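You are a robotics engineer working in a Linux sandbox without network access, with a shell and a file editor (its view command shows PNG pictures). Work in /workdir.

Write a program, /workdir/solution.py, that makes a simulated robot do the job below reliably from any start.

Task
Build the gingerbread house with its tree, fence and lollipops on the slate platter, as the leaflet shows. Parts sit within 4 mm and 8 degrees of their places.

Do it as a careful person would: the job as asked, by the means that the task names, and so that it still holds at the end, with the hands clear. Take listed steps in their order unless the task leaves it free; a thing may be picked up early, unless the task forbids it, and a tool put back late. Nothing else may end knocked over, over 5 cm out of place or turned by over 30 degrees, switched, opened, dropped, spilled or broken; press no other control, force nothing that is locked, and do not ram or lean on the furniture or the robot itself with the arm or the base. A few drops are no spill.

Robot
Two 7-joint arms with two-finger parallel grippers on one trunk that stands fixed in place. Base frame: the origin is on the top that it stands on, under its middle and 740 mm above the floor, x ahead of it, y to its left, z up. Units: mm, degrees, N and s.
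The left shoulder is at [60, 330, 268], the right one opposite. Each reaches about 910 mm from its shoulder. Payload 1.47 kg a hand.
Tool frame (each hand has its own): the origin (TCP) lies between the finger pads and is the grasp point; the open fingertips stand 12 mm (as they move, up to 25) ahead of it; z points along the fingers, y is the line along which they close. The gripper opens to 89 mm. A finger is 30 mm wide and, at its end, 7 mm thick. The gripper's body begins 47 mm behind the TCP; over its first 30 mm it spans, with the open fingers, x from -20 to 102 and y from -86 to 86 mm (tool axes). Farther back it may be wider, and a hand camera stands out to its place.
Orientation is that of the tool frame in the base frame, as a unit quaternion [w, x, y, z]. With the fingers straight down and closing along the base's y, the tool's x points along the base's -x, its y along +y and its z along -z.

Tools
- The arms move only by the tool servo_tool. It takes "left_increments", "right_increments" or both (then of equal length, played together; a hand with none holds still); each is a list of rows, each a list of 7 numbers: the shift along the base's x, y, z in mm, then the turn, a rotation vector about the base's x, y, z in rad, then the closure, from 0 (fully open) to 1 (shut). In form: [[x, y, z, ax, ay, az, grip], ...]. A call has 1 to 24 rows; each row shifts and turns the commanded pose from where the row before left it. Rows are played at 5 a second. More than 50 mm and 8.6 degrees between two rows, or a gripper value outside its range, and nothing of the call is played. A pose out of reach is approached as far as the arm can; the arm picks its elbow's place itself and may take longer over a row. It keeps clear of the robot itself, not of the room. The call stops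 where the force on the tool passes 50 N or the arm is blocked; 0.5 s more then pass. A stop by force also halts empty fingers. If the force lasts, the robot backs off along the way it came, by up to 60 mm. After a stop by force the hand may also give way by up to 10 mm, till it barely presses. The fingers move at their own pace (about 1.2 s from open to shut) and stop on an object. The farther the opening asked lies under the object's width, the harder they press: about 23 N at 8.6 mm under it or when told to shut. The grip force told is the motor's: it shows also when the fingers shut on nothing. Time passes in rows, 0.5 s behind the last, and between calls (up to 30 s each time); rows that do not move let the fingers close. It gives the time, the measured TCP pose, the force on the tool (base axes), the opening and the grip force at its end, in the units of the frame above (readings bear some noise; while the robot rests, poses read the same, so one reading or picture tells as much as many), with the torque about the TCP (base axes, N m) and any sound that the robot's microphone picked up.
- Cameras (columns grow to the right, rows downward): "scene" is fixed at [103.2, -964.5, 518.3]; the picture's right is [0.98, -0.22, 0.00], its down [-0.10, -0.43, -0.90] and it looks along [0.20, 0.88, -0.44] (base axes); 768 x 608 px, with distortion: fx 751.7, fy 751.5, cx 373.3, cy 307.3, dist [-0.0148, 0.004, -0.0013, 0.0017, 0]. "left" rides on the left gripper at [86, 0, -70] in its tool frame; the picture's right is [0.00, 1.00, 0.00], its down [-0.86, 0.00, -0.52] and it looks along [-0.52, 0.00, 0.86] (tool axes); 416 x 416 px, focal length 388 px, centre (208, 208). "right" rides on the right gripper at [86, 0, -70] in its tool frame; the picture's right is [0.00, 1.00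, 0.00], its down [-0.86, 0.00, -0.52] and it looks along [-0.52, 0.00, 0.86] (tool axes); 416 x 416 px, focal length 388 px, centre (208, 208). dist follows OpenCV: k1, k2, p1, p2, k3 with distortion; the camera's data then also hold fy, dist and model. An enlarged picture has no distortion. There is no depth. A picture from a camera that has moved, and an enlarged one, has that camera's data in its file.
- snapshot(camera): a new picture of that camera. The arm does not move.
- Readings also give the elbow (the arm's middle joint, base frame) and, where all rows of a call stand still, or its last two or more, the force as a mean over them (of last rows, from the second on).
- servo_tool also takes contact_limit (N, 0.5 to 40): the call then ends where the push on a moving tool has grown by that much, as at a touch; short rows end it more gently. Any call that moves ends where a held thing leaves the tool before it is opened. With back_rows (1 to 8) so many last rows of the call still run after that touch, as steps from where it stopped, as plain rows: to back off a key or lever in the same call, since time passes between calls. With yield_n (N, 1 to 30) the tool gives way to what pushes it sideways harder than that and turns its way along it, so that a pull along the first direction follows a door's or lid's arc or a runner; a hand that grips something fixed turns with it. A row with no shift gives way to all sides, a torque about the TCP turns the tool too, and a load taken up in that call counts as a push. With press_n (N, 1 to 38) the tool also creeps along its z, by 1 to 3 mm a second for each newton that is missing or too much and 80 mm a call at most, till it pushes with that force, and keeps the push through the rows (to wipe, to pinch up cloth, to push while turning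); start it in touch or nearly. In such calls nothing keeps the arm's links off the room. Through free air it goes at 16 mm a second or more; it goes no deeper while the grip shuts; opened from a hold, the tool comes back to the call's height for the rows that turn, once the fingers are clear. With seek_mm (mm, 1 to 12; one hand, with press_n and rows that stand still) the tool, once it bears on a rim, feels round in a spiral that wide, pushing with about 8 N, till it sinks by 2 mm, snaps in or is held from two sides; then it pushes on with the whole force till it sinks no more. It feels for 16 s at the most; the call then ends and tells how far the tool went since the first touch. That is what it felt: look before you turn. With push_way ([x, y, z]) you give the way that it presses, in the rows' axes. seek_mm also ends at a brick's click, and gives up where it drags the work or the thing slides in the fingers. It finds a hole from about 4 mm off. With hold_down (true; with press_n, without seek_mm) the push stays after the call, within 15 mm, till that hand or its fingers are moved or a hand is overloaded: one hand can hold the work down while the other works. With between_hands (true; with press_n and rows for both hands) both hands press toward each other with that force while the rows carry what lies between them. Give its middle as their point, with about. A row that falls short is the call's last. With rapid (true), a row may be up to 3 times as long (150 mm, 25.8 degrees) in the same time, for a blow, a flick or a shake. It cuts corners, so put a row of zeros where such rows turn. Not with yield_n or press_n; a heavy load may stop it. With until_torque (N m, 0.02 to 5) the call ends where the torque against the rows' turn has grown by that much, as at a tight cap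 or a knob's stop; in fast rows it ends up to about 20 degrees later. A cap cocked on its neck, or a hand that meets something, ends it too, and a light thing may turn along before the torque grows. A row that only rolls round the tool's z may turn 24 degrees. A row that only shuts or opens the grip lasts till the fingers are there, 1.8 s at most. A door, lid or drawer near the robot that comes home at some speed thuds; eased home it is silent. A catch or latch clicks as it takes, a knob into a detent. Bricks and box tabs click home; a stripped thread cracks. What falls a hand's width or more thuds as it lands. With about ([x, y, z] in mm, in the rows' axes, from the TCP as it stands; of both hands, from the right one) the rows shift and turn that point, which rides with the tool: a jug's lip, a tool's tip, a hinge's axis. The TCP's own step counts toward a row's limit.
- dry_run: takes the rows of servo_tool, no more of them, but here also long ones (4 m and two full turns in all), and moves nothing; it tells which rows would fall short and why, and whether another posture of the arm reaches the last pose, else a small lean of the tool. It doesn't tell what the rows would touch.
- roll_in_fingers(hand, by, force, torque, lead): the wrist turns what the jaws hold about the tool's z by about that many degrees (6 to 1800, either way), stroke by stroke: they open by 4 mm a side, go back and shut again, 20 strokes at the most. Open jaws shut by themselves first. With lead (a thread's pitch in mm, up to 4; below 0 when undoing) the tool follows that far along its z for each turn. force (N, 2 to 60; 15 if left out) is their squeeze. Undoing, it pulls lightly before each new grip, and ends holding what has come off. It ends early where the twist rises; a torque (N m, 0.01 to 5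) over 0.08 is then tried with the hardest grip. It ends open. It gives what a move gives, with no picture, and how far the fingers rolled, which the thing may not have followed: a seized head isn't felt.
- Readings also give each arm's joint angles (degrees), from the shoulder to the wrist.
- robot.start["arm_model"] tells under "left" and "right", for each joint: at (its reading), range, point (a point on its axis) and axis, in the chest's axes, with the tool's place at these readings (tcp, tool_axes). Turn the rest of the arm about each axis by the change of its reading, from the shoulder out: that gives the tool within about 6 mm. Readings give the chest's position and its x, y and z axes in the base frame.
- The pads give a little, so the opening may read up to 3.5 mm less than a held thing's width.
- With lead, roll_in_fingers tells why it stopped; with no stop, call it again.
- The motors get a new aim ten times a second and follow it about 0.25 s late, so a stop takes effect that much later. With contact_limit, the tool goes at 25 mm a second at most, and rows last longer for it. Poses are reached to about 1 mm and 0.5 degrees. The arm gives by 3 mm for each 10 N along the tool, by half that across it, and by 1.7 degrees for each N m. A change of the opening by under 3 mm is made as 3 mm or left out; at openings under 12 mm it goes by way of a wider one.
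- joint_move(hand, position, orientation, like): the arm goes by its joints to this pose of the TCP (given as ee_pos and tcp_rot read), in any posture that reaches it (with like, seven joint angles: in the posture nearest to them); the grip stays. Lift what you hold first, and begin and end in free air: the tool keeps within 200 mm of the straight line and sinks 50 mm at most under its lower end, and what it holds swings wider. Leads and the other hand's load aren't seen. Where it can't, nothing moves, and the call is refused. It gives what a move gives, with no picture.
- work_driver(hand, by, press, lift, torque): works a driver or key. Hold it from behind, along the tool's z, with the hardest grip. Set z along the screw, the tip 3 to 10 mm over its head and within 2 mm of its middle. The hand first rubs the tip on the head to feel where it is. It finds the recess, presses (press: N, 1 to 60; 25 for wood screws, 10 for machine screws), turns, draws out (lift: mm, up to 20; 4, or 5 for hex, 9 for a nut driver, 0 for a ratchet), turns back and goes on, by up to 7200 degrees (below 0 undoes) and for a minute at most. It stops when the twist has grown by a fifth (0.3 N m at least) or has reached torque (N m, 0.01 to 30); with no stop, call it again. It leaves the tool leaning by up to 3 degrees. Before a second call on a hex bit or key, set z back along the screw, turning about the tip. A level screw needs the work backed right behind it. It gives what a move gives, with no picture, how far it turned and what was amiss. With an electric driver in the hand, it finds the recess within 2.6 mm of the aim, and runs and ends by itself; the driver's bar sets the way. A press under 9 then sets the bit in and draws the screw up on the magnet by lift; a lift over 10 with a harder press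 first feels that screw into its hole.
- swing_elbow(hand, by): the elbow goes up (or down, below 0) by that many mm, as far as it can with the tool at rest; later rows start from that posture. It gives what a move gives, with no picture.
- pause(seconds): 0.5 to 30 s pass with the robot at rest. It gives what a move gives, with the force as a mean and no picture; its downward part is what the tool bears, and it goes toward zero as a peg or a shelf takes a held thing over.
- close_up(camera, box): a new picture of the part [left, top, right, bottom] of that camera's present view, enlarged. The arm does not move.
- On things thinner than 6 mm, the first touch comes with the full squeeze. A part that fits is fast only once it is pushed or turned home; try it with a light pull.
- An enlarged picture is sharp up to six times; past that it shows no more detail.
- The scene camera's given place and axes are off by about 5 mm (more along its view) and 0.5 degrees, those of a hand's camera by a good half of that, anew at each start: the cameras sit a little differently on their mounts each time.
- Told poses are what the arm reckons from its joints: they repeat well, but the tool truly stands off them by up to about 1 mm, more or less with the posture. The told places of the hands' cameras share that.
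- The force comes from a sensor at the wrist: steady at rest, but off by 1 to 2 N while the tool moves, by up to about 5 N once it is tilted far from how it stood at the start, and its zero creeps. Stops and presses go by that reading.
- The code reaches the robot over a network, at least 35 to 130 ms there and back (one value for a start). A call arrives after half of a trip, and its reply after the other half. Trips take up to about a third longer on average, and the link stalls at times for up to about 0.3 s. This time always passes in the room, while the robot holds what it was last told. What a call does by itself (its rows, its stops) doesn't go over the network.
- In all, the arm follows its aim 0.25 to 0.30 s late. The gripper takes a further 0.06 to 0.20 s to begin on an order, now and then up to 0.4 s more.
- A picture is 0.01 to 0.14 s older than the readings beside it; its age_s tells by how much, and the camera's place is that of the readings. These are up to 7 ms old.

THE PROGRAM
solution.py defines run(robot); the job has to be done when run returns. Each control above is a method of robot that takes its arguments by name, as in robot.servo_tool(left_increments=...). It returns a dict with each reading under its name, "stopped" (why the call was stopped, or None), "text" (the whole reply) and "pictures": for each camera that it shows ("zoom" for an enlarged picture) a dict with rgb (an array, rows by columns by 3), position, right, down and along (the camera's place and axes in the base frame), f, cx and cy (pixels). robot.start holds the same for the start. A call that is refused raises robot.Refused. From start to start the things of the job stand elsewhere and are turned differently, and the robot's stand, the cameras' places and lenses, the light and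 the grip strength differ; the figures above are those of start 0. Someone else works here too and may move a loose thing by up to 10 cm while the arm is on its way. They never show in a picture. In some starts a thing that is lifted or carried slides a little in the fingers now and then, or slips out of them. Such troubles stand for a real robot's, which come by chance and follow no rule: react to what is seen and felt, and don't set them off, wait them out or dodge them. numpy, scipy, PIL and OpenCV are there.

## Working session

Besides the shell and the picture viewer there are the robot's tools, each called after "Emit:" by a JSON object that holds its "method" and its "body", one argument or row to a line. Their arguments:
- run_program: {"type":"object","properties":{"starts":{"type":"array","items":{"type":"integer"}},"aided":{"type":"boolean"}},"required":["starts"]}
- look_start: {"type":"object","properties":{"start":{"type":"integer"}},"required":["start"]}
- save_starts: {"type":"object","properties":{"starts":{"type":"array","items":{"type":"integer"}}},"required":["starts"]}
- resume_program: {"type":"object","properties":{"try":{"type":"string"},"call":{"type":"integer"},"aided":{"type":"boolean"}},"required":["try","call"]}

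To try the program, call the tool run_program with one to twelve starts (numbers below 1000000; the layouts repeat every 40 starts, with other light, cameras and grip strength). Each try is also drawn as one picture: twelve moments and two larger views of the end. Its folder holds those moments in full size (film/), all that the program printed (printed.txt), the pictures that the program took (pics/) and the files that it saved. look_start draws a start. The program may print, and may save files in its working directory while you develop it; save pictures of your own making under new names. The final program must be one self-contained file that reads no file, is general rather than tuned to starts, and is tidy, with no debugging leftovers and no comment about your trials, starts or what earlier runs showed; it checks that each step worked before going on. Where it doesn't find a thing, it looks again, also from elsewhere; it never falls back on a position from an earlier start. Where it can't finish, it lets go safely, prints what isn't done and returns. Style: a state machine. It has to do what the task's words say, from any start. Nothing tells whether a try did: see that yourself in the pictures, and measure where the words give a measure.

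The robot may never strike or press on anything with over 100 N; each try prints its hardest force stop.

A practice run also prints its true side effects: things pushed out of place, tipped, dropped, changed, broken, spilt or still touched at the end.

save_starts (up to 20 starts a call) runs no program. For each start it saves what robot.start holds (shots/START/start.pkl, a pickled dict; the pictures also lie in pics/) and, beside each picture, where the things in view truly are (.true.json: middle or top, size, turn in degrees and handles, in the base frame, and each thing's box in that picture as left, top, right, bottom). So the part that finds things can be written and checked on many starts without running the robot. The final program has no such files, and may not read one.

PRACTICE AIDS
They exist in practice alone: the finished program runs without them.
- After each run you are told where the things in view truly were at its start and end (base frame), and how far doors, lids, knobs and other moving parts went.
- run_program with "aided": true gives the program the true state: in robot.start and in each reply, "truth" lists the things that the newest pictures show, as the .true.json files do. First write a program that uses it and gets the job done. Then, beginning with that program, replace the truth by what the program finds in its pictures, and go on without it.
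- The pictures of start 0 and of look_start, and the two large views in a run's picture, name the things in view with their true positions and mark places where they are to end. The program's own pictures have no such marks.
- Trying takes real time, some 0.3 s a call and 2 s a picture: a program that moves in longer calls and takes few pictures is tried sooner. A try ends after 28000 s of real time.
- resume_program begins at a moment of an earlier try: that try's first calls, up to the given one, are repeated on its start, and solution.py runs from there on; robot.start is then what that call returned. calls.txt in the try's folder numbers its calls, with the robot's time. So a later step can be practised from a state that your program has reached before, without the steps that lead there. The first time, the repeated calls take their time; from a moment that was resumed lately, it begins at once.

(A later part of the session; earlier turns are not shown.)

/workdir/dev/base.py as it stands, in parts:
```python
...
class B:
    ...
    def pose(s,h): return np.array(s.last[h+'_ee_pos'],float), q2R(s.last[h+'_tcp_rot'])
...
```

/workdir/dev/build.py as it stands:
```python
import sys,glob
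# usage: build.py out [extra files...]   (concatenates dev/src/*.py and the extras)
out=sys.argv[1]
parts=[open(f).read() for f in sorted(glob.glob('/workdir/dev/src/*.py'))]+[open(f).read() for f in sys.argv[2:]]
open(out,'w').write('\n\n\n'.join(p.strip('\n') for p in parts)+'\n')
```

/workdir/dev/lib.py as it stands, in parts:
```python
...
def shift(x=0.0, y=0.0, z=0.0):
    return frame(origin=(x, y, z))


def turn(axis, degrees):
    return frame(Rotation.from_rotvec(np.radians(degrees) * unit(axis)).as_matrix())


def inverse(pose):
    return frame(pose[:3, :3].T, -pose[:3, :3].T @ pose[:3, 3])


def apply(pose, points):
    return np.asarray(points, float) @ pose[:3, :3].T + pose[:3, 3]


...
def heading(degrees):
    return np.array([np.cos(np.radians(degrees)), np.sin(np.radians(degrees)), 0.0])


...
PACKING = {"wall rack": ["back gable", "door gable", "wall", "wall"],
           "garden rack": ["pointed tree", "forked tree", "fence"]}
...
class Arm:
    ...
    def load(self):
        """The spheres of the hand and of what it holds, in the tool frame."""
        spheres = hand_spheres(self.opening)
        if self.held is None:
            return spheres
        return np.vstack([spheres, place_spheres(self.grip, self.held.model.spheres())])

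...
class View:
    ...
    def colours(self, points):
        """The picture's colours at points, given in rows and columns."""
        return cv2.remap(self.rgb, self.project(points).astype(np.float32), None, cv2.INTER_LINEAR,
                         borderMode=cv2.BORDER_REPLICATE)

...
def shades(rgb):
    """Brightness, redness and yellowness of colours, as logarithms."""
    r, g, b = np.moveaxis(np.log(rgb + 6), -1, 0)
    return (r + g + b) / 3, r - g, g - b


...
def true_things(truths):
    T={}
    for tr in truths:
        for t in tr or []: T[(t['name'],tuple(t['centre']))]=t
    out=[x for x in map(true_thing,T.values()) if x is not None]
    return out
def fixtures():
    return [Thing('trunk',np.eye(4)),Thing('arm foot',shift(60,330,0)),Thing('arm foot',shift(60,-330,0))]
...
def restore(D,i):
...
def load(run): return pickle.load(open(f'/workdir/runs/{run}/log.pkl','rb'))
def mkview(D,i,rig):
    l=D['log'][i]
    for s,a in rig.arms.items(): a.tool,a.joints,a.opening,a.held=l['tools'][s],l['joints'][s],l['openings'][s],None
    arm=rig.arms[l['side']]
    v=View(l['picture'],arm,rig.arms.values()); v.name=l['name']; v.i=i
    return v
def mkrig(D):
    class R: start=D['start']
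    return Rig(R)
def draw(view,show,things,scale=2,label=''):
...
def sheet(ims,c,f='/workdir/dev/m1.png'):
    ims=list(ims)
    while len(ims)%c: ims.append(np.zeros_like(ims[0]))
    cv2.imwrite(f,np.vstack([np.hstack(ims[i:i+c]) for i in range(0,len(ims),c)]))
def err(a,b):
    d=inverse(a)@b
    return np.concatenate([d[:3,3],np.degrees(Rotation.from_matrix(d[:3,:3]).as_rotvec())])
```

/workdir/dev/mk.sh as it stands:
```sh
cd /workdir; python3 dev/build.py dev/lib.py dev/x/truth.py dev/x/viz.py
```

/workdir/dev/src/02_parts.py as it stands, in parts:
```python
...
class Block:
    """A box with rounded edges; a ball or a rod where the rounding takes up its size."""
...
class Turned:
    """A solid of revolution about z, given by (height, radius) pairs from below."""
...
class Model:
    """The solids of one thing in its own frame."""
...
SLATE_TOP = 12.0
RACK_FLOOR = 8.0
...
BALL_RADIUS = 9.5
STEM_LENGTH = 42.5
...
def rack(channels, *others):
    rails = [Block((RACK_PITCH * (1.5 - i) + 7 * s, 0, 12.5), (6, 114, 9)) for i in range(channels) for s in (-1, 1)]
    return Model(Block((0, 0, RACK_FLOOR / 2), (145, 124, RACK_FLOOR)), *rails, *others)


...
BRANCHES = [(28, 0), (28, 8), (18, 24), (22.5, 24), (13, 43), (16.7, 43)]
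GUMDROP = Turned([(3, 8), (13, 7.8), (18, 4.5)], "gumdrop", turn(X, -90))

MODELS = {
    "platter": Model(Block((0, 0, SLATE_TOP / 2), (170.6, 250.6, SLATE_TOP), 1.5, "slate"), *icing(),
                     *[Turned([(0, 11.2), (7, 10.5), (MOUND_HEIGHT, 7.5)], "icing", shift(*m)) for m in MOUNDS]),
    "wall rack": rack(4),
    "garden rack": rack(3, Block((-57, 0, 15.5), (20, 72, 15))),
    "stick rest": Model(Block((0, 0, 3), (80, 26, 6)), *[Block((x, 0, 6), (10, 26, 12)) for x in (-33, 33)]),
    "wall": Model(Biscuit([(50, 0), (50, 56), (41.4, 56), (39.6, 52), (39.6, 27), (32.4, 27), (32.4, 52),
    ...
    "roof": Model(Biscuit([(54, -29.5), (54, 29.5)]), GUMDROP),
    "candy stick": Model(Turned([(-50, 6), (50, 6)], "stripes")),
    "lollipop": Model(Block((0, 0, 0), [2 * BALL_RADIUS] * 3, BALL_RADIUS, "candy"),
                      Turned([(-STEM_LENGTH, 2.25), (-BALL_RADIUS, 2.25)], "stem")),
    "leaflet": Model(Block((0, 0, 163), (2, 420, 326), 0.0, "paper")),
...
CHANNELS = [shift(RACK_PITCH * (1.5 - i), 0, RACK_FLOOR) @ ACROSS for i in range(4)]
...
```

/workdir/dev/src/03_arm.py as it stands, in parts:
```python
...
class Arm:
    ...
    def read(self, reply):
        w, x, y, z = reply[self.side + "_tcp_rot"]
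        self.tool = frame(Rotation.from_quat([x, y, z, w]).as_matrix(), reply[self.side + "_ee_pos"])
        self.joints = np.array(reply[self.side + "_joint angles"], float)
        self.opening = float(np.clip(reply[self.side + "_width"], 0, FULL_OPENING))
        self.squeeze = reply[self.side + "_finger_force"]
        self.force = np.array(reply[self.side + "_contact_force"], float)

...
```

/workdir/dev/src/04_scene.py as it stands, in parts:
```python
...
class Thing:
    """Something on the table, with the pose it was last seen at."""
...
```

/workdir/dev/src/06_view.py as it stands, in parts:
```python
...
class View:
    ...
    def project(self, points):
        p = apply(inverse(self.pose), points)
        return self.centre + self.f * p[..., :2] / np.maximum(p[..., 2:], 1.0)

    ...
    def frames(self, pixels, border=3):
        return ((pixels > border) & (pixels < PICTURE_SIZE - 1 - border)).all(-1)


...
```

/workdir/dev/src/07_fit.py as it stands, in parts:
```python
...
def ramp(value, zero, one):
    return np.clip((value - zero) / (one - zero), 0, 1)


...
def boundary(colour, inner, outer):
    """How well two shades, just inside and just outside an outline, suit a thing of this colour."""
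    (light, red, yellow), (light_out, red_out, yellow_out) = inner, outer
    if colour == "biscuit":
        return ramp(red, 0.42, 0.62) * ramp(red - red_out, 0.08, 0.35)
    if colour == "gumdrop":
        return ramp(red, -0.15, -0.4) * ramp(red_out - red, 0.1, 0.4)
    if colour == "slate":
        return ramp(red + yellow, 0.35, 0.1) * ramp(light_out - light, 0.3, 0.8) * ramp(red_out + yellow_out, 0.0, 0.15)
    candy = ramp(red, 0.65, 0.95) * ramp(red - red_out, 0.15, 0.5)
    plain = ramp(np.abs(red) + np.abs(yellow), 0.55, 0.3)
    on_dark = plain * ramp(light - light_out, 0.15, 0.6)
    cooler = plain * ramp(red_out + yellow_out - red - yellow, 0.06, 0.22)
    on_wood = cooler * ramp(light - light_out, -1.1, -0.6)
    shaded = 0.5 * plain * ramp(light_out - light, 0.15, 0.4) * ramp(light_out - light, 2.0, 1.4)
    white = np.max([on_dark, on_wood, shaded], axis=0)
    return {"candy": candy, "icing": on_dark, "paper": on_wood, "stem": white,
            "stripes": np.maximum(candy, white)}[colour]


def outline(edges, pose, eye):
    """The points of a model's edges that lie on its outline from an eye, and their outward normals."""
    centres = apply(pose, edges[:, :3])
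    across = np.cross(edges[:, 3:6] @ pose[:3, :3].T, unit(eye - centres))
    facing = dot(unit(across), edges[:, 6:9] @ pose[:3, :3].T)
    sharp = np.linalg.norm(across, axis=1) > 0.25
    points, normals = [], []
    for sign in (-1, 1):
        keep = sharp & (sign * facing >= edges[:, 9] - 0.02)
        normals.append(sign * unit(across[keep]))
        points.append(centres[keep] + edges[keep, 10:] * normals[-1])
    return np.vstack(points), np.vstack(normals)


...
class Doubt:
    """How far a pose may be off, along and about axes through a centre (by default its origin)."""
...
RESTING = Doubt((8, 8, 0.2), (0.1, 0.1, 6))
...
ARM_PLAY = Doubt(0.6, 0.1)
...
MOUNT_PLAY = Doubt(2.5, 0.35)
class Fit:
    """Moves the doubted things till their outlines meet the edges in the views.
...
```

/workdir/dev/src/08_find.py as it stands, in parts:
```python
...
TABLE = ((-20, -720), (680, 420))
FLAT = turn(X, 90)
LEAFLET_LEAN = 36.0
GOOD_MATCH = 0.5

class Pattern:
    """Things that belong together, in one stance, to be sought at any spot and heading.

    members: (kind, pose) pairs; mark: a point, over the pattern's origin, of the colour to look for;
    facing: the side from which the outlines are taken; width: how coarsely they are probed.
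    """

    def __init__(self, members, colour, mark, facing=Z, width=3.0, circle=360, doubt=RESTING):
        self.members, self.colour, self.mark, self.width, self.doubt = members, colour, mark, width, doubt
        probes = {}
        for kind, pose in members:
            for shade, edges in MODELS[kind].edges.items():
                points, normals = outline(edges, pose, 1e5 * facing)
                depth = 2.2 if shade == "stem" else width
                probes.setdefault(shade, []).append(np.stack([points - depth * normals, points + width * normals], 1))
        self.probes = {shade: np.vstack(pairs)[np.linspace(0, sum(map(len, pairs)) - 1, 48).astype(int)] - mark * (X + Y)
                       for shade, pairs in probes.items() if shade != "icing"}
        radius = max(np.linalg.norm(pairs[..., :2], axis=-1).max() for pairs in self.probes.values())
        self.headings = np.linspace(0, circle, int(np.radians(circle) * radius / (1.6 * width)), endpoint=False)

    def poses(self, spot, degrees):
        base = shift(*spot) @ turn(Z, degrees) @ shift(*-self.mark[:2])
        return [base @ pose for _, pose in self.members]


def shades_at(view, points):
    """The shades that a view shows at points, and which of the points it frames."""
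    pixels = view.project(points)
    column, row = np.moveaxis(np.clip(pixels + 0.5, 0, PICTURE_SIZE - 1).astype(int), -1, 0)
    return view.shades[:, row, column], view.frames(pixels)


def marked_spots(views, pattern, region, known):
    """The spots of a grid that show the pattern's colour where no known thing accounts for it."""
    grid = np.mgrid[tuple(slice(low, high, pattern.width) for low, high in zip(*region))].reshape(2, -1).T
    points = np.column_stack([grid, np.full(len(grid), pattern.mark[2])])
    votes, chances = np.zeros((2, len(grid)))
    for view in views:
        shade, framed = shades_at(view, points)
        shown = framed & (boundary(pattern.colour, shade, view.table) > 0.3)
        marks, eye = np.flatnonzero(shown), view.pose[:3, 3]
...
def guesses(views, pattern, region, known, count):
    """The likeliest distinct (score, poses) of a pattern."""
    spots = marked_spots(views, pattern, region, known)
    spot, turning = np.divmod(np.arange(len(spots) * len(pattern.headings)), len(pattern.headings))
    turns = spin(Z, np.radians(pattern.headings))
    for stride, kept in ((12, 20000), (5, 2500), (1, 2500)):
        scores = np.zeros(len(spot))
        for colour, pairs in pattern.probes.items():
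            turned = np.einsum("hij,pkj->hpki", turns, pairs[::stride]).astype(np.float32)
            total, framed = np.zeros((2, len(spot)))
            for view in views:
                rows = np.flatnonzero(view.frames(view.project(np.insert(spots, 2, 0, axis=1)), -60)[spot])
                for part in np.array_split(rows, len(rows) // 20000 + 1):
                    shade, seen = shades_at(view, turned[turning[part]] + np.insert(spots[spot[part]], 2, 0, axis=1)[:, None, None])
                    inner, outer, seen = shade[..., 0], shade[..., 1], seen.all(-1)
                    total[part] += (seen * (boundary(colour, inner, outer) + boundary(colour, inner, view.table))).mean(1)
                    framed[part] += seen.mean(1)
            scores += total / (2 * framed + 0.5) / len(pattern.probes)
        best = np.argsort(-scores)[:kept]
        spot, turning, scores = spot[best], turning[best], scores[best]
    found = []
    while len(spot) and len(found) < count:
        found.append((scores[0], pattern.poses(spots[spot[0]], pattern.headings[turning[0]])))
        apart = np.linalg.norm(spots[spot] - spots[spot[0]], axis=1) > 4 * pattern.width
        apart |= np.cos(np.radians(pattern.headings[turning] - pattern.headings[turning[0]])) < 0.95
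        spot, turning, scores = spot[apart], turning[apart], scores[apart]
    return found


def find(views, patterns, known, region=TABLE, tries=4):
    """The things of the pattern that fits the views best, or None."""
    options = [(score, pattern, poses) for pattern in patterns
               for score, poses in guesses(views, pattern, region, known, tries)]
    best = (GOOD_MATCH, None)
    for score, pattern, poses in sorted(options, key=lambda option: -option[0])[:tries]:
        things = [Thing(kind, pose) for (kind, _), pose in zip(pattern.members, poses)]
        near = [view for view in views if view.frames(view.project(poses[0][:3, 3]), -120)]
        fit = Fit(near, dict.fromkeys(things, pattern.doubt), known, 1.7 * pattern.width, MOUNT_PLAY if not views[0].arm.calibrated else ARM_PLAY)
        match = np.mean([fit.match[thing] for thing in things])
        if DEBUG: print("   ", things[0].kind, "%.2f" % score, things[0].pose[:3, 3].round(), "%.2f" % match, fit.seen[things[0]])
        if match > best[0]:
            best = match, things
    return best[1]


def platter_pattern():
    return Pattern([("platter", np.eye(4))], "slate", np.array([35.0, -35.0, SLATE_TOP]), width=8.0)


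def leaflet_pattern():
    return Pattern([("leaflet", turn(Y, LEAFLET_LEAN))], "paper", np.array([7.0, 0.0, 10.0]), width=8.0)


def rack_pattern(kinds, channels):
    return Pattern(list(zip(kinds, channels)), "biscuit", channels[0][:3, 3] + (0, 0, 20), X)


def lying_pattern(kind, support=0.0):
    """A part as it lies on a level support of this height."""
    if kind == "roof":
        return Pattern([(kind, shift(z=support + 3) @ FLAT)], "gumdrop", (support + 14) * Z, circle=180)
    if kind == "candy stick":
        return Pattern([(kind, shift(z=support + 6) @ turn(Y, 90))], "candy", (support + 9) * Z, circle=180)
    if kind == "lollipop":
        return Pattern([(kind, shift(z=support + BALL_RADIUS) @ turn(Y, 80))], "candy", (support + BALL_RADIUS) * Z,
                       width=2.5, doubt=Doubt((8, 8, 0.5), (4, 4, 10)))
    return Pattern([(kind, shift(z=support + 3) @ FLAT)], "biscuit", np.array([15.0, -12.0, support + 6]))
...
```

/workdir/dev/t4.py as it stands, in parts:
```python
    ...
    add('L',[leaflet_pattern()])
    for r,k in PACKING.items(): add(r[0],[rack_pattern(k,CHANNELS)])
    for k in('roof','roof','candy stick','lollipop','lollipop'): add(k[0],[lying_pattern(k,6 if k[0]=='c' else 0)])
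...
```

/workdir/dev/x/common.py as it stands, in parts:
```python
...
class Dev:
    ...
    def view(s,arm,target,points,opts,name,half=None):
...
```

View /workdir/dev/m1.png

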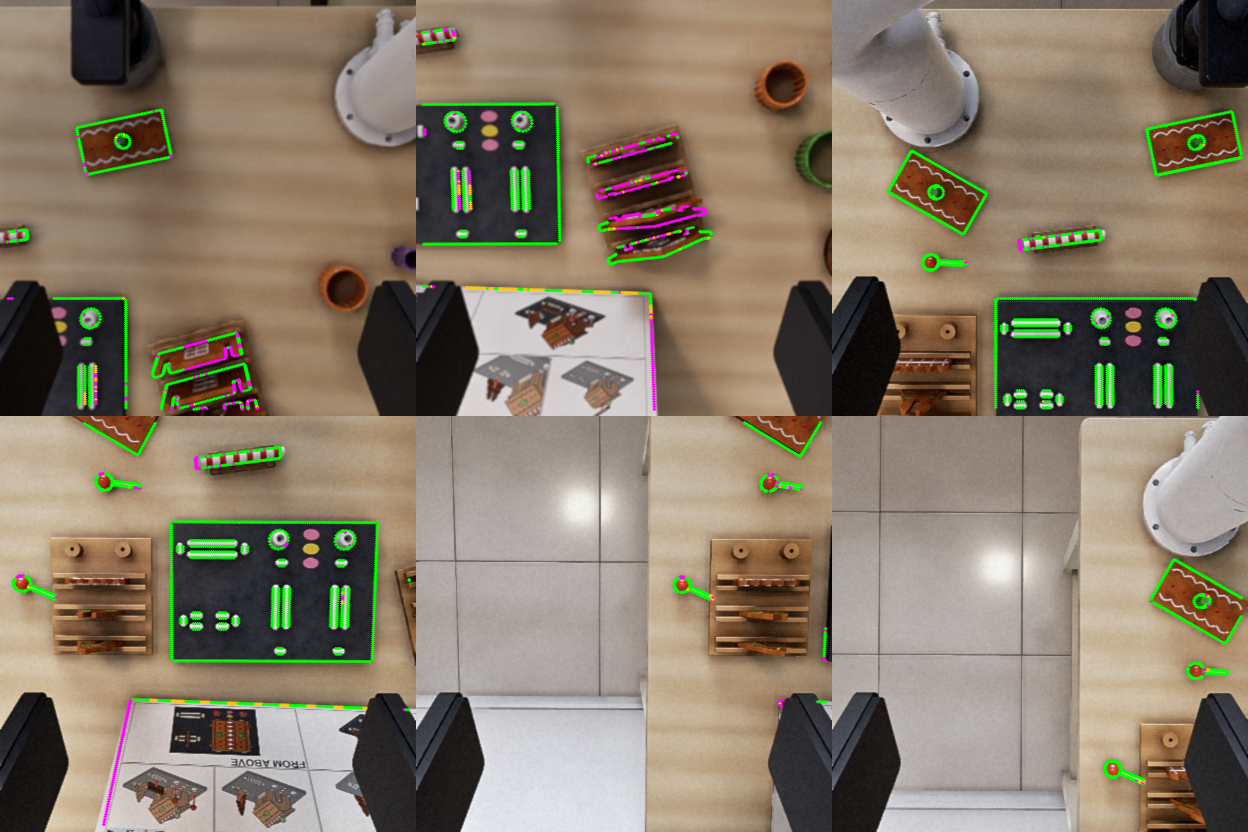

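```bash
cd /workdir/dev; cat > t5.py <<'EOF'
from lib import *
ims=[]
for run in ['010_start10','010_start2','010_start4']:
    D=load(run); rig=mkrig(D); L=D['log']
    for i,l in enumerate(L):
        if l['name']=='approach candy stick':
            _,things,_=restore(D,i); v=mkview(D,i,rig)
            t=[t for t in things if t.kind=='candy stick'][0]
            g=np.mgrid[-25:25:0.3,-62:62.8:0.3]; pts=np.stack([np.full(g[0].shape,-4.),g[0],g[1]],-1)
            if t.pose[2,0]>0: pts[...,0]*=-1
            im=v.colours(apply(t.pose,pts)).astype(np.uint8)[:,:,::-1].copy()
            for z in range(-50,51,10): cv2.line(im,(int((z+62)/0.3),0),(int((z+62)/0.3),12),(255,0,0),1)
            ims.append(np.vstack([im,np.zeros((208-len(im),416,3),np.uint8)]))
top=np.hstack(ims); rows=[top]
row=[]
for run,i in [('008_start1',1),('008_start1',3),('008_start8',1),('008_start12',3),('008_start26',1),('008_start13',4)]:
    D=load(run); rig=mkrig(D); v=mkview(D,i,rig)
    row.append(cv2.applyColorMap(np.clip((v.shades[1]-v.table[1]+0.2)*255,0,255).astype(np.uint8),cv2.COLORMAP_TURBO))
rows+=[np.hstack(row[:3]),np.hstack(row[3:])]
cv2.imwrite('m1.png',np.vstack(rows))
EOF
python3 t5.py
```

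```text
Traceback (most recent call last):
  File "/workdir/dev/t5.py", line 20, in <module>
    cv2.imwrite('m1.png',np.vstack(rows))
                         ~~~~~~~~~^^^^^^
ValueError: all the input array dimensions except for the concatenation axis must match exactly, but along dimension 1, the array at index 0 has size 832 and the array at index 1 has size 1248
```

View /workdir/dev/m1.png

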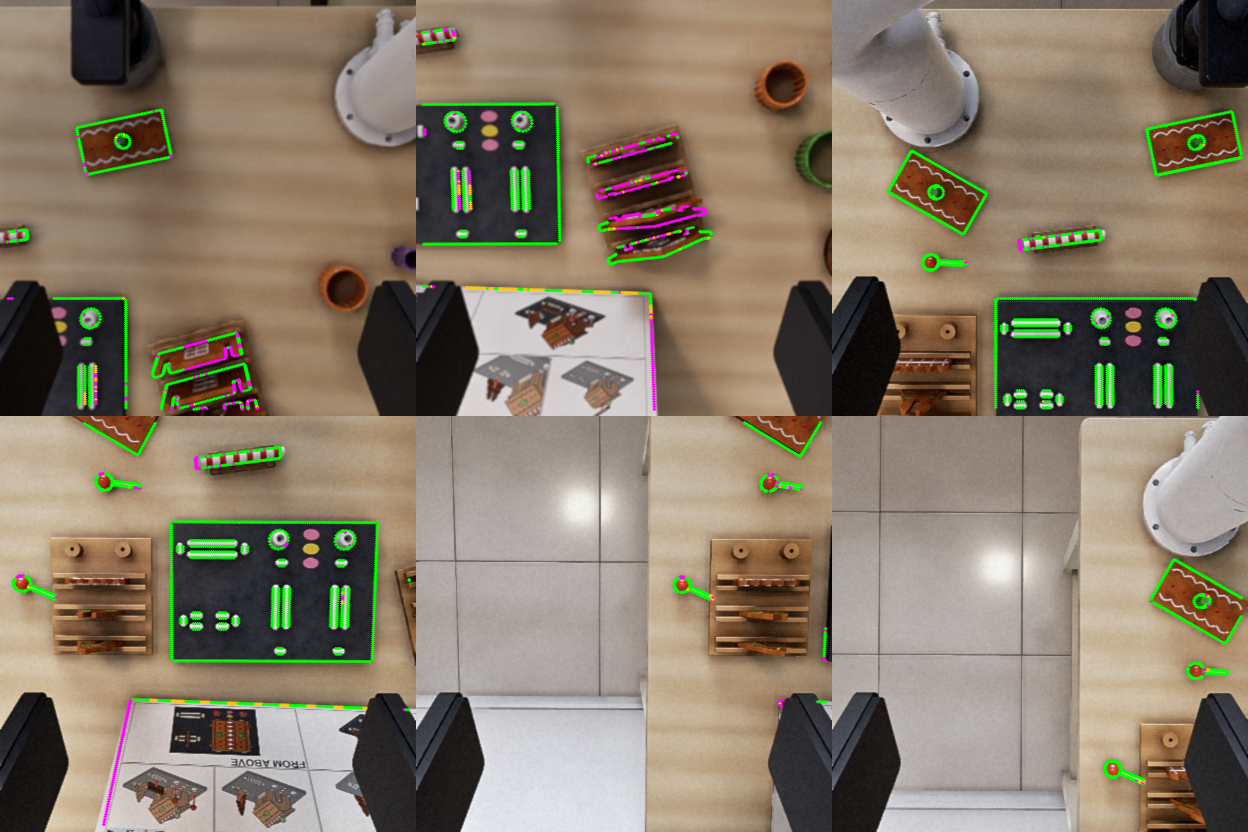

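```bash
cd /workdir/dev; sed -i 's/^top=np.hstack(ims)/top=np.hstack((ims*3)[:3])/' t5.py; python3 t5.py && echo ok
```

```text
ok
```

View /workdir/dev/m1.png

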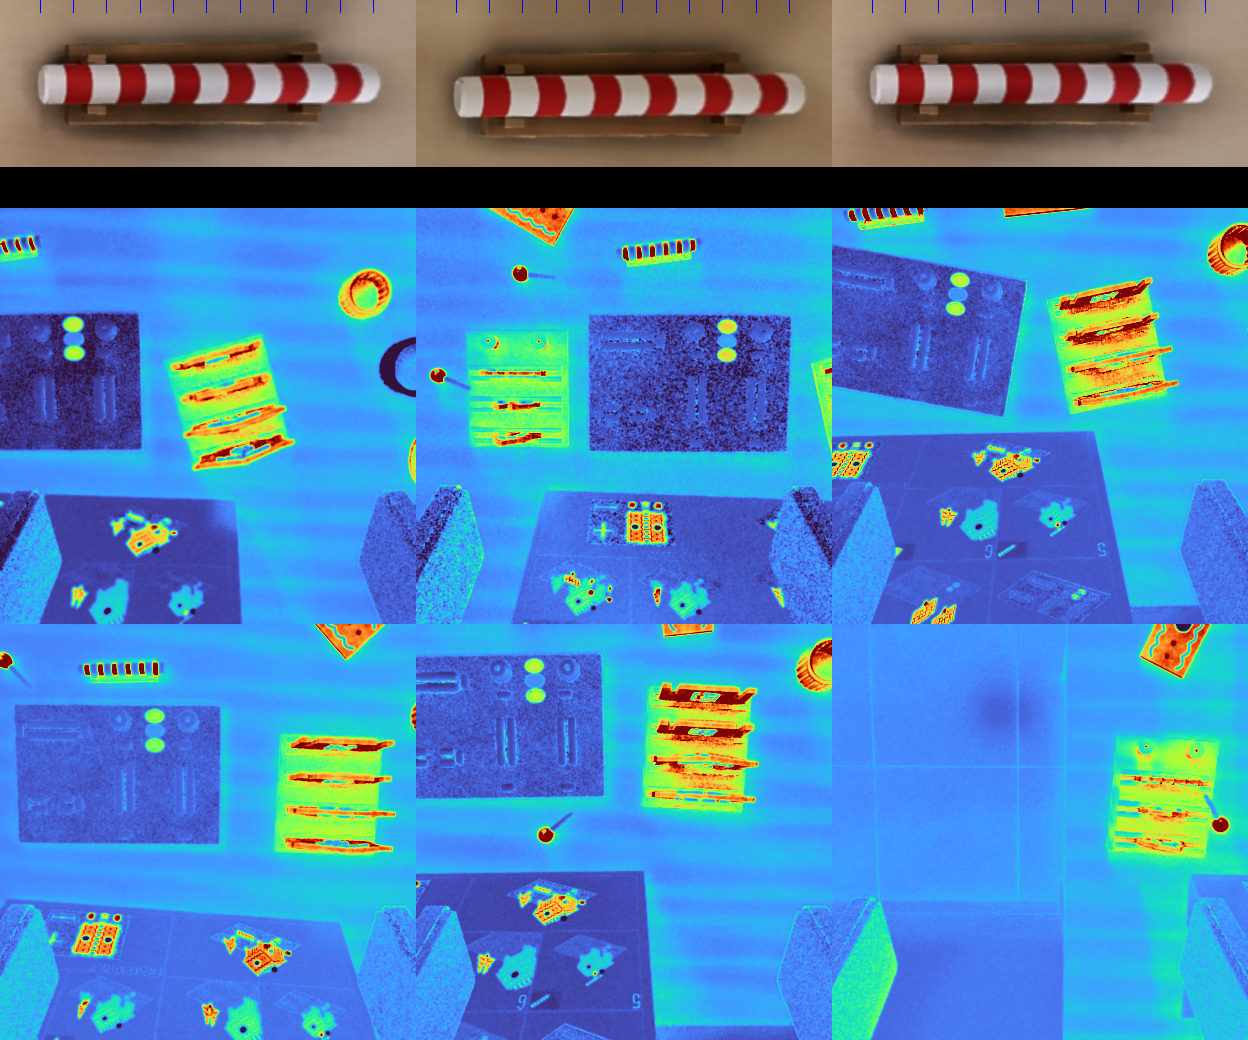

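```bash
cd /workdir; python3 - <<'EOF'
p='/workdir/dev/src/'
s=open(p+'02_parts.py').read()
s=s.replace('Block((0, 0, RACK_FLOOR / 2), (145, 124, RACK_FLOOR)), *rails','Block((0, 0, RACK_FLOOR / 2), (145, 124, RACK_FLOOR), 0.5, "wood"), *rails')
s=s.replace('''Model(Turned([(-50, 6), (50, 6)], "stripes")),''','''Model(*[Turned([(a, 6), (b, 6)], colour)
                           for a, b, colour in zip(STRIPES, STRIPES[1:], itertools.cycle(("white", "candy")))]),''')
s=s.replace('GUMDROP = ','STRIPES = [-50, *np.linspace(-44.55, 44.55, 12), 50]\nGUMDROP = ')
s=s.replace('(-BALL_RADIUS, 2.25)], "stem")','(-BALL_RADIUS, 2.25)], "white")').replace("for x in (-33, 33)]","for x in (-30, 30)]")
s=s.replace("Turned([(-STEM_LENGTH, 2.25),","Turned([(-STEM_LENGTH, 1.0), (2 - STEM_LENGTH, 2.25),")
open(p+'02_parts.py','w').write(s)

s=open(p+'07_fit.py').read()
s=s.replace('''    if colour == "gumdrop":''','''    if colour == "candy":
        return ramp(red, 0.65, 0.95) * ramp(red - red_out, 0.15, 0.5)
    if colour == "wood":
        return ramp(red, 0.2, 0.3) * ramp(red, 0.95, 0.75) * ramp(red - red_out, 0.05, 0.15)
    if colour == "gumdrop":''')
s=s.replace('''    candy = ramp(red, 0.65, 0.95) * ramp(red - red_out, 0.15, 0.5)
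''','')
a=s.index("    white = np.max("); b=s.index("def outline(")
s=s[:a]+'''    return {"icing": on_dark, "paper": on_wood, "white": np.max([on_dark, on_wood, shaded], axis=0)}[colour]


'''+s[b:]
open(p+'07_fit.py','w').write(s)

s=open(p+'08_find.py').read()
a=s.index("class Pattern:"); b=s.index("def shades_at(")
s=s[:a]+'''class Pattern:
    """A thing in one stance, with what rides on it, to be sought at any spot and heading.

    members: (kind, pose) pairs, the thing first; mark: a point of it that shows the colour;
    width: how coarsely its outline is probed; circle: after how many degrees it repeats.
    """

    def __init__(self, members, colour, mark, width=3.0, circle=360, doubt=RESTING):
        self.members, self.colour, self.width, self.doubt = members, colour, width, doubt
        self.mark = np.array(mark, float)
        probes = {}
        for kind, pose in members:
            for shade, edges in MODELS[kind].edges.items():
                points, normals = outline(edges, pose, 1e5 * (pose[:3, 1] if shade == "biscuit" else Z))
                depth = 2.2 if shade == "white" else width
                pairs = np.stack([points - depth * normals, points + width * normals], axis=1)
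                probes[shade] = [*probes.get(shade, []), *(pairs - self.mark * (X + Y))]
        self.probes = {shade: np.array(pairs)[np.linspace(0, len(pairs) - 1, 60).astype(int)]
                       for shade, pairs in probes.items() if shade != "icing"}
        radius = max(np.linalg.norm(pairs[..., :2], axis=-1).max() for pairs in self.probes.values())
        self.headings = np.linspace(0, circle, int(np.radians(circle) * radius / (1.6 * width)), endpoint=False)

    def pose(self, spot, degrees):
        return shift(*spot) @ turn(Z, degrees) @ shift(*-self.mark[:2]) @ self.members[0][1]

    def settle(self, views, pose, known):
        """The match and the members, fitted from a first guess at the thing's pose."""
        things = [Thing(kind, pose @ inverse(self.members[0][1]) @ place) for kind, place in self.members]
        views = [view for view in views if view.frames(view.project(pose[:3, 3]), -120)]
        play = ARM_PLAY if all(view.arm.calibrated for view in views) else MOUNT_PLAY
        match = Fit(views, {things[0]: self.doubt}, known + things, 1.7 * self.width, play).match[things[0]]
        if len(things) > 1:
            for rider in things[1:]:
                rider.pose = things[0].pose @ inverse(pose) @ rider.pose
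            fit = Fit(views, dict.fromkeys(things[1:], Doubt((1, 1, 0.2), 0.3)), known + things, 2.0, play)
            match = (match + np.mean(list(fit.match.values()))) / 2
        return match, things


'''+s[b:]
s=s.replace("pattern.poses(spots","pattern.pose(spots").replace("(score, poses) of a pattern","(score, pose) guesses for a pattern")
a=s.index("def find("); 
s=s[:a]+'''def find(views, patterns, known, region=TABLE, tries=4):
    """The things of the pattern that fits the views best, or None."""
    options = [(score, pattern, pose) for pattern in patterns
               for score, pose in guesses(views, pattern, region, known, tries)]
    options.sort(key=lambda option: -option[0])
    fitted = [pattern.settle(views, pose, known) for _, pattern, pose in options[:tries]]
    if DEBUG: print(*["%s %.2f %s %.2f |" % (t[0].kind, o[0], t[0].pose[:2, 3].round(), m) for o, (m, t) in zip(options, fitted)])
    return max([(GOOD_MATCH, None), *fitted], key=lambda result: result[0])[1]


def platter_pattern():
    return Pattern([("platter", np.eye(4))], "slate", (0, -35, SLATE_TOP), 8.0)


def leaflet_pattern():
    return Pattern([("leaflet", turn(Y, LEAFLET_LEAN))], "paper", (7, 0, 10), 8.0)


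def rack_pattern(kind, riders):
    return Pattern([(kind, np.eye(4)), *riders], "wood", (0, 0, RACK_FLOOR), 4.0)


def lying_pattern(kind, support=0.0):
    """A part as it lies on a level support of this height."""
    up = shift(z=support)
    if kind == "roof":
        return Pattern([(kind, up @ shift(z=3) @ FLAT)], "gumdrop", (0, 0, support + 14), circle=180)
    if kind == "candy stick":
        return Pattern([(kind, up @ shift(z=6) @ turn(Y, 90))], "candy", (8, 0, support + 10), 2.5)
    if kind == "lollipop":
        return Pattern([(kind, up @ shift(z=BALL_RADIUS) @ turn(Y, 80))], "candy", (0, 0, support + BALL_RADIUS),
                       2.5, doubt=Doubt((8, 8, 0.5), (4, 4, 10)))
    return Pattern([(kind, up @ shift(z=3) @ FLAT)], "biscuit", (15, -12, support + 6))


DEBUG = False
'''
open(p+'08_find.py','w').write(s)
s=open('/workdir/dev/t4.py').read()
s=s.replace("rack_pattern(k,CHANNELS)","rack_pattern(r,list(zip(k,CHANNELS)))")
open('/workdir/dev/t4.py','w').write(s)
EOF
sh dev/mk.sh; cd dev; python3 t4.py 008_start1; python3 t4.py
```

```text
platter 0.81 [ 399. -118.] 0.43 | platter 0.76 [ 397. -118.] 0.97 | platter 0.53 [438. -80.] 0.25 | platter 0.52 [398. -69.] 0.27 |
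leaflet 0.63 [544. -89.] 0.92 | leaflet 0.49 [ 542. -159.] 0.76 | leaflet 0.43 [ 655. -104.] 0.29 | leaflet 0.41 [674. -82.] 0.14 |
wall rack 0.59 [425. 113.] 0.71 | wall rack 0.56 [425. 113.] 0.58 | wall rack 0.44 [455. 121.] 0.34 | wall rack 0.43 [454. 120.] 0.37 |
garden rack 0.46 [ 405. -332.] 0.67 | garden rack 0.36 [ 405. -332.] 0.47 | garden rack 0.36 [ 456. -332.] 0.27 | garden rack 0.32 [ 405. -347.] 0.27 |
roof 0.83 [ 179. -320.] 0.98 | roof 0.83 [117.   3.] 0.95 | roof 0.58 [ 179. -320.] 0.34 | roof 0.58 [116.   3.] 0.32 |
roof 0.83 [117.   3.] 0.95 | roof 0.58 [116.   3.] 0.32 | roof 0.58 [116.   3.] 0.29 | roof 0.56 [116.   3.] 0.28 |
candy stick 0.68 [ 237. -160.] 0.82 | candy stick 0.63 [ 237. -160.] 0.81 | candy stick 0.59 [ 239. -176.] 0.65 | candy stick 0.55 [ 239. -176.] 0.65 |
lollipop 0.57 [ 266. -326.] 0.93 | lollipop 0.48 [ 389. -429.] 0.91 | lollipop 0.42 [473. 173.] 0.12 | lollipop 0.40 [ 266. -326.] 0.55 |
lollipop 0.48 [ 389. -429.] 0.91 | lollipop 0.42 [473. 173.] 0.12 | lollipop 0.38 [492. 125.] 0.00 | lollipop 0.34 [492. 114.] 0.00 |
start1 P 2.0/0(2s) L 3.8/0(3s) w 3.1/0(7s) g 0.3/0(6s) r 0.5/1(1s) r 0.9/0(1s) c 0.6/0(4s) l 0.1/2(3s) l 0.0/9(3s)
start0 P 3.2/1(2s) L 2.7/0(3s) w 2.9/0(7s) g NONE r 0.7/0(1s) r 1.0/1(1s) c 0.9/0(4s) l 1.3/2(3s) l 1.6/3(2s)
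start1 P 2.0/0(2s) L 3.8/0(4s) w 3.1/0(7s) g 0.3/0(5s) r 0.5/1(1s) r 0.9/0(1s) c 0.6/0(4s) l 0.1/2(3s) l 0.0/9(3s)
start10 P 2.2/0(2s) L 2.4/0(3s) w 2.2/0(7s) g 0.6/0(5s) r 0.2/0(1s) r 1.0/0(1s) c 0.4/0(3s) l 0.8/1(2s) l 1.6/1(2s)
start12 P 1.1/0(2s) L 4.8/0(3s) w 1.5/0(7s) g 0.8/0(4s) r 0.7/0(1s) r 0.5/0(1s) c 0.8/0(4s) l 1.0/1(2s) l 0.7/2(2s)
start13 P 4.1/0(2s) L 1.2/0(3s) w 2.5/0(7s) g NONE r 1.6/0(1s) r 1.4/0(1s) c 2.2/0(4s) l 1.6/2(3s) l 1.7/1(3s)
start14 P 3.8/0(2s) L 2.6/0(3s) w 2.3/0(6s) g NONE r 0.9/0(1s) r 0.8/0(1s) c 0.8/0(3s) l 1.6/2(2s) l 2.0/1(2s)
start18 P 2.5/0(2s) L 3.8/0(3s) w 1.4/0(7s) g 2.0/0(4s) r 1.0/0(1s) r 0.7/0(1s) c 1.4/0(3s) l 2.5/1(2s) l 12.7/47(2s)
start2 P 3.0/0(2s) L 4.6/0(3s) w 1.6/0(6s) g 0.7/0(5s) r 0.4/0(1s) r 0.2/0(0s) c 1.0/0(4s) l 1.1/2(3s) l 0.9/2(3s)
start26 P 2.8/0(2s) L 3.5/0(3s) w 1.4/0(7s) g 0.9/0(6s) r 0.6/0(1s) r 0.6/0(1s) c 0.7/0(4s) l 0.6/2(3s) l 0.9/0(2s)
start29 P 1.2/0(2s) L 3.2/0(3s) w 1.3/0(7s) g 0.8/0(6s) r 0.2/0(1s) r 0.3/0(0s) c 0.7/0(4s) l 30.4/131(2s) l 1.6/3(3s)
start3 P 3.1/0(2s) L 2.4/0(3s) w 2.4/0(7s) g 1.1/0(6s) r 0.9/0(1s) r 0.3/0(1s) c 1.0/0(4s) l 1.1/2(2s) l 1.7/2(2s)
start8 P 2.1/1(2s) L 2.4/0(3s) w 2.2/0(6s) g 0.9/0(5s) r 1.0/0(1s) r 0.8/0(1s) c 1.3/0(4s) l 0.6/2(2s) l 2.0/2(2s)
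```

```bash
cd /workdir/dev; for s in 0 13 14; do python3 t4.py 008_start$s | grep garden; done; for s in 18 29; do python3 t4.py 008_start$s | grep lolli; done; cat > t5.py <<'EOF'
from lib import *
ims=[]
for run,kind in [('008_start0','garden rack'),('008_start13','garden rack'),('008_start14','garden rack'),('008_start1','wall rack'),('008_start18','lollipop'),('008_start29','lollipop')]:
    D=load(run); rig=mkrig(D); L=D['log']
    T=fixtures()+true_things([l['truth'] for l in L]); V=[mkview(D,i,rig) for i in range(len(L))]
    Fit(V,{[t for t in T if t.kind=='platter'][0]:RESTING},T,8,calibrate=True)
    for t in [t for t in T if t.kind==kind]:
        vs=sorted([v for v in V[:6]],key=lambda v:np.linalg.norm(v.project(t.middle)-208))[:2 if kind!='lollipop' else 1]
        for v in vs:
            im=draw(v,[t],T,2); c=(v.project(t.middle)*2).astype(int); im=np.pad(im,((150,150),(150,150),(0,0)))
            ims.append(im[c[1]:c[1]+300,c[0]:c[0]+300])
sheet(ims,4)
EOF
python3 t5.py && echo ok
```

```text
garden rack 0.44 [ 408. -332.] 0.49 | garden rack 0.34 [ 408. -332.] 0.37 | garden rack 0.32 [ 457. -333.] 0.22 | garden rack 0.30 [453. 171.] 0.03 |
garden rack 0.41 [ 396. -350.] 0.46 | garden rack 0.33 [470. 110.] 0.26 | garden rack 0.32 [395. 168.] 0.07 | garden rack 0.32 [ 396. -350.] 0.35 |
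garden rack 0.32 [478. -55.] 0.24 | garden rack 0.32 [ 405. -566.] 0.47 | garden rack 0.31 [478. -54.] 0.25 | garden rack 0.29 [ 456. -570.] 0.17 |
lollipop 0.70 [ 332. -456.] 0.91 | lollipop 0.67 [ 247. -646.] 0.93 | lollipop 0.52 [ 332. -456.] 0.93 | lollipop 0.51 [ 332. -456.] 0.48 |
lollipop 0.70 [ 332. -456.] 0.91 | lollipop 0.52 [ 332. -456.] 0.93 | lollipop 0.51 [ 332. -456.] 0.48 | lollipop 0.50 [ 332. -456.] 0.47 |
lollipop 0.85 [71. 10.] 0.94 | lollipop 0.62 [ 463. -257.] 0.81 | lollipop 0.51 [71. 10.] 0.74 | lollipop 0.49 [71. 10.] 0.74 |
lollipop 0.62 [ 463. -257.] 0.81 | lollipop 0.43 [ 462. -257.] 0.51 | lollipop 0.40 [ 462. -257.] 0.49 | lollipop 0.40 [ 462. -257.] 0.42 |
ok
```

View /workdir/dev/m1.png

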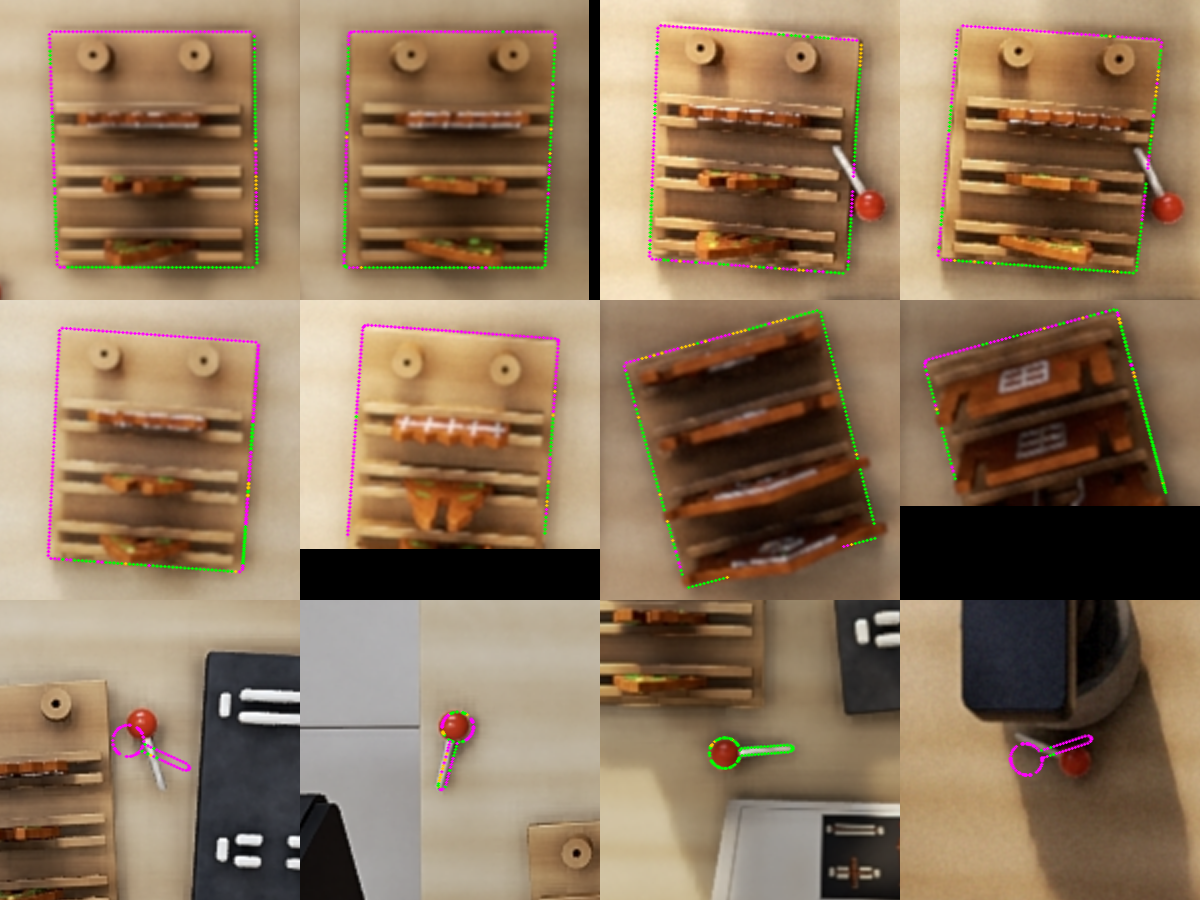

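```bash
cd /workdir; python3 - <<'EOF'
p='/workdir/dev/src/'
s=open(p+'07_fit.py').read()
s=s.replace("ramp(red, 0.2, 0.3) * ramp(red, 0.95, 0.75) * ramp(red - red_out, 0.05, 0.15)","ramp(red, 0.12, 0.24) * ramp(red, 0.95, 0.75) * ramp(red + yellow - red_out - yellow_out, 0.03, 0.2)")
open(p+'07_fit.py','w').write(s)
EOF
sh dev/mk.sh; cd dev; cat > t6.py <<'EOF'
import lib
from lib import *
lib.DEBUG=True
for run in [f.split('/')[-2] for f in sorted(glob.glob('../runs/008_*/log.pkl'))]:
    D=load(run); rig=mkrig(D); L=D['log']
    T=fixtures()+true_things([l['truth'] for l in L]); V=[mkview(D,i,rig) for i in range(len(L))]
    P=[t for t in T if t.kind=='platter'][0]
    Fit(V,{P:RESTING},T,8,calibrate=True); known=fixtures()+[P]+[t for t in T if t.kind=='leaflet']
    for r,k in PACKING.items():
        import io,contextlib,re
        b=io.StringIO()
        with contextlib.redirect_stdout(b): f=find(V,[rack_pattern(r,list(zip(k,CHANNELS)))],known)
        print(re.findall(r'\] (\S+)',b.getvalue()),end=' ')
        if f is None: continue
        known+=f; x=[t for t in T if t.kind==r][0]
        print(err(x.pose,f[0].pose)[[0,1,5]],np.array([apply(inverse(x.pose),t.pose[:3,3])[0]-c[0,3] for t,c in zip(f[1:],CHANNELS)]).round(1),end=' ')
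    print()
EOF
python3 t6.py | tr -d "'"
```

```text
[0.73, 0.63, 0.31, 0.23] [ 2.54  1.52 -0.34] [1.8 1.7 2.1 1.9] [0.69, 0.53, 0.29, 0.28] [ 2.32 -0.52  0.05] [1.2 2.9 1. ] 
[0.61, 0.60, 0.32, 0.38] [3.49 0.91 0.18] [3.1 3.9 4.  1.5] [0.77, 0.56, 0.27, 0.26] [ 1.37 -0.63  0.02] [0.8 0.7 0.7] 
[0.74, 0.57, 0.44, 0.27] [ 2.1  -0.68 -0.26] [0.8 0.9 2.  1. ] [0.77, 0.51, 0.32, 0.28] [ 2.23 -0.75  0.35] [1.4 1.3 0.9] 
[0.72, 0.85, 0.31, 0.32] [0.61 1.31 0.17] [0.5 0.5 0.8 0.5] [0.76, 0.32, 0.49, 0.19] [-0.04  0.74  0.46] [-0.   0.2  0.2] 
[0.67, 0.59, 0.38, 0.38] [2.18 1.3  0.2 ] [2.1 1.7 1.5 1. ] [0.63, 0.51, 0.24, 0.30] [ 1.42  0.01 -0.41] [ 2.   0.3 -0. ] 
[0.78, 0.67, 0.33, 0.32] [ 2.44  0.01 -0.28] [1.8 1.8 1.7 1.5] [0.64, 0.21, 0.44, 0.35] [ 2.42  0.11 -0.29] [1.6 1.6 1.6] 
[0.82, 0.72, 0.50, 0.44] [ 2.12  0.28 -0.01] [1.2 1.8 1.3 1.2] [0.82, 0.58, 0.29, 0.27] [ 0.33 -2.27  0.29] [0.6 0.3 0.3] 
[0.78, 0.67, 0.36, 0.35] [1.57 0.81 0.3 ] [1.5 1.2 0.7 0.7] [0.85, 0.53, 0.21, 0.45] [ 0.26 -0.15 -0.33] [-0.3  0.3  0.4] 
[0.75, 0.67, 0.49, 0.35] [ 0.19  0.55 -0.37] [-0.2 -0.2 -0.2 -0.3] [0.76, 0.55, 0.44, 0.29] [ 1.   -0.98  0.45] [0.7 0.6 0.5] 
[0.73, 0.64, 0.33, 0.39] [0.15 0.61 0.17] [ 0.  -0.2 -0.2 -0.2] [0.72, 0.52, 0.30, 0.28] [0.85 0.59 0.13] [1.1 0.6 0.3] 
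[0.74, 0.64, 0.45, 0.51] [2.14 1.03 0.39] [1.5 1.7 2.4 1.6] [0.74, 0.57, 0.30, 0.25] [ 1.85 -1.12 -0.26] [1.3 1.  0.9] 
[0.72, 0.62, 0.40, 0.37] [1.19 1.36 0.4 ] [-0.1  0.2  0.1  1.7] [0.78, 0.52, 0.32, 0.30] [ 1.85 -0.09  0.11] [0.9 0.6 0.9] 
```

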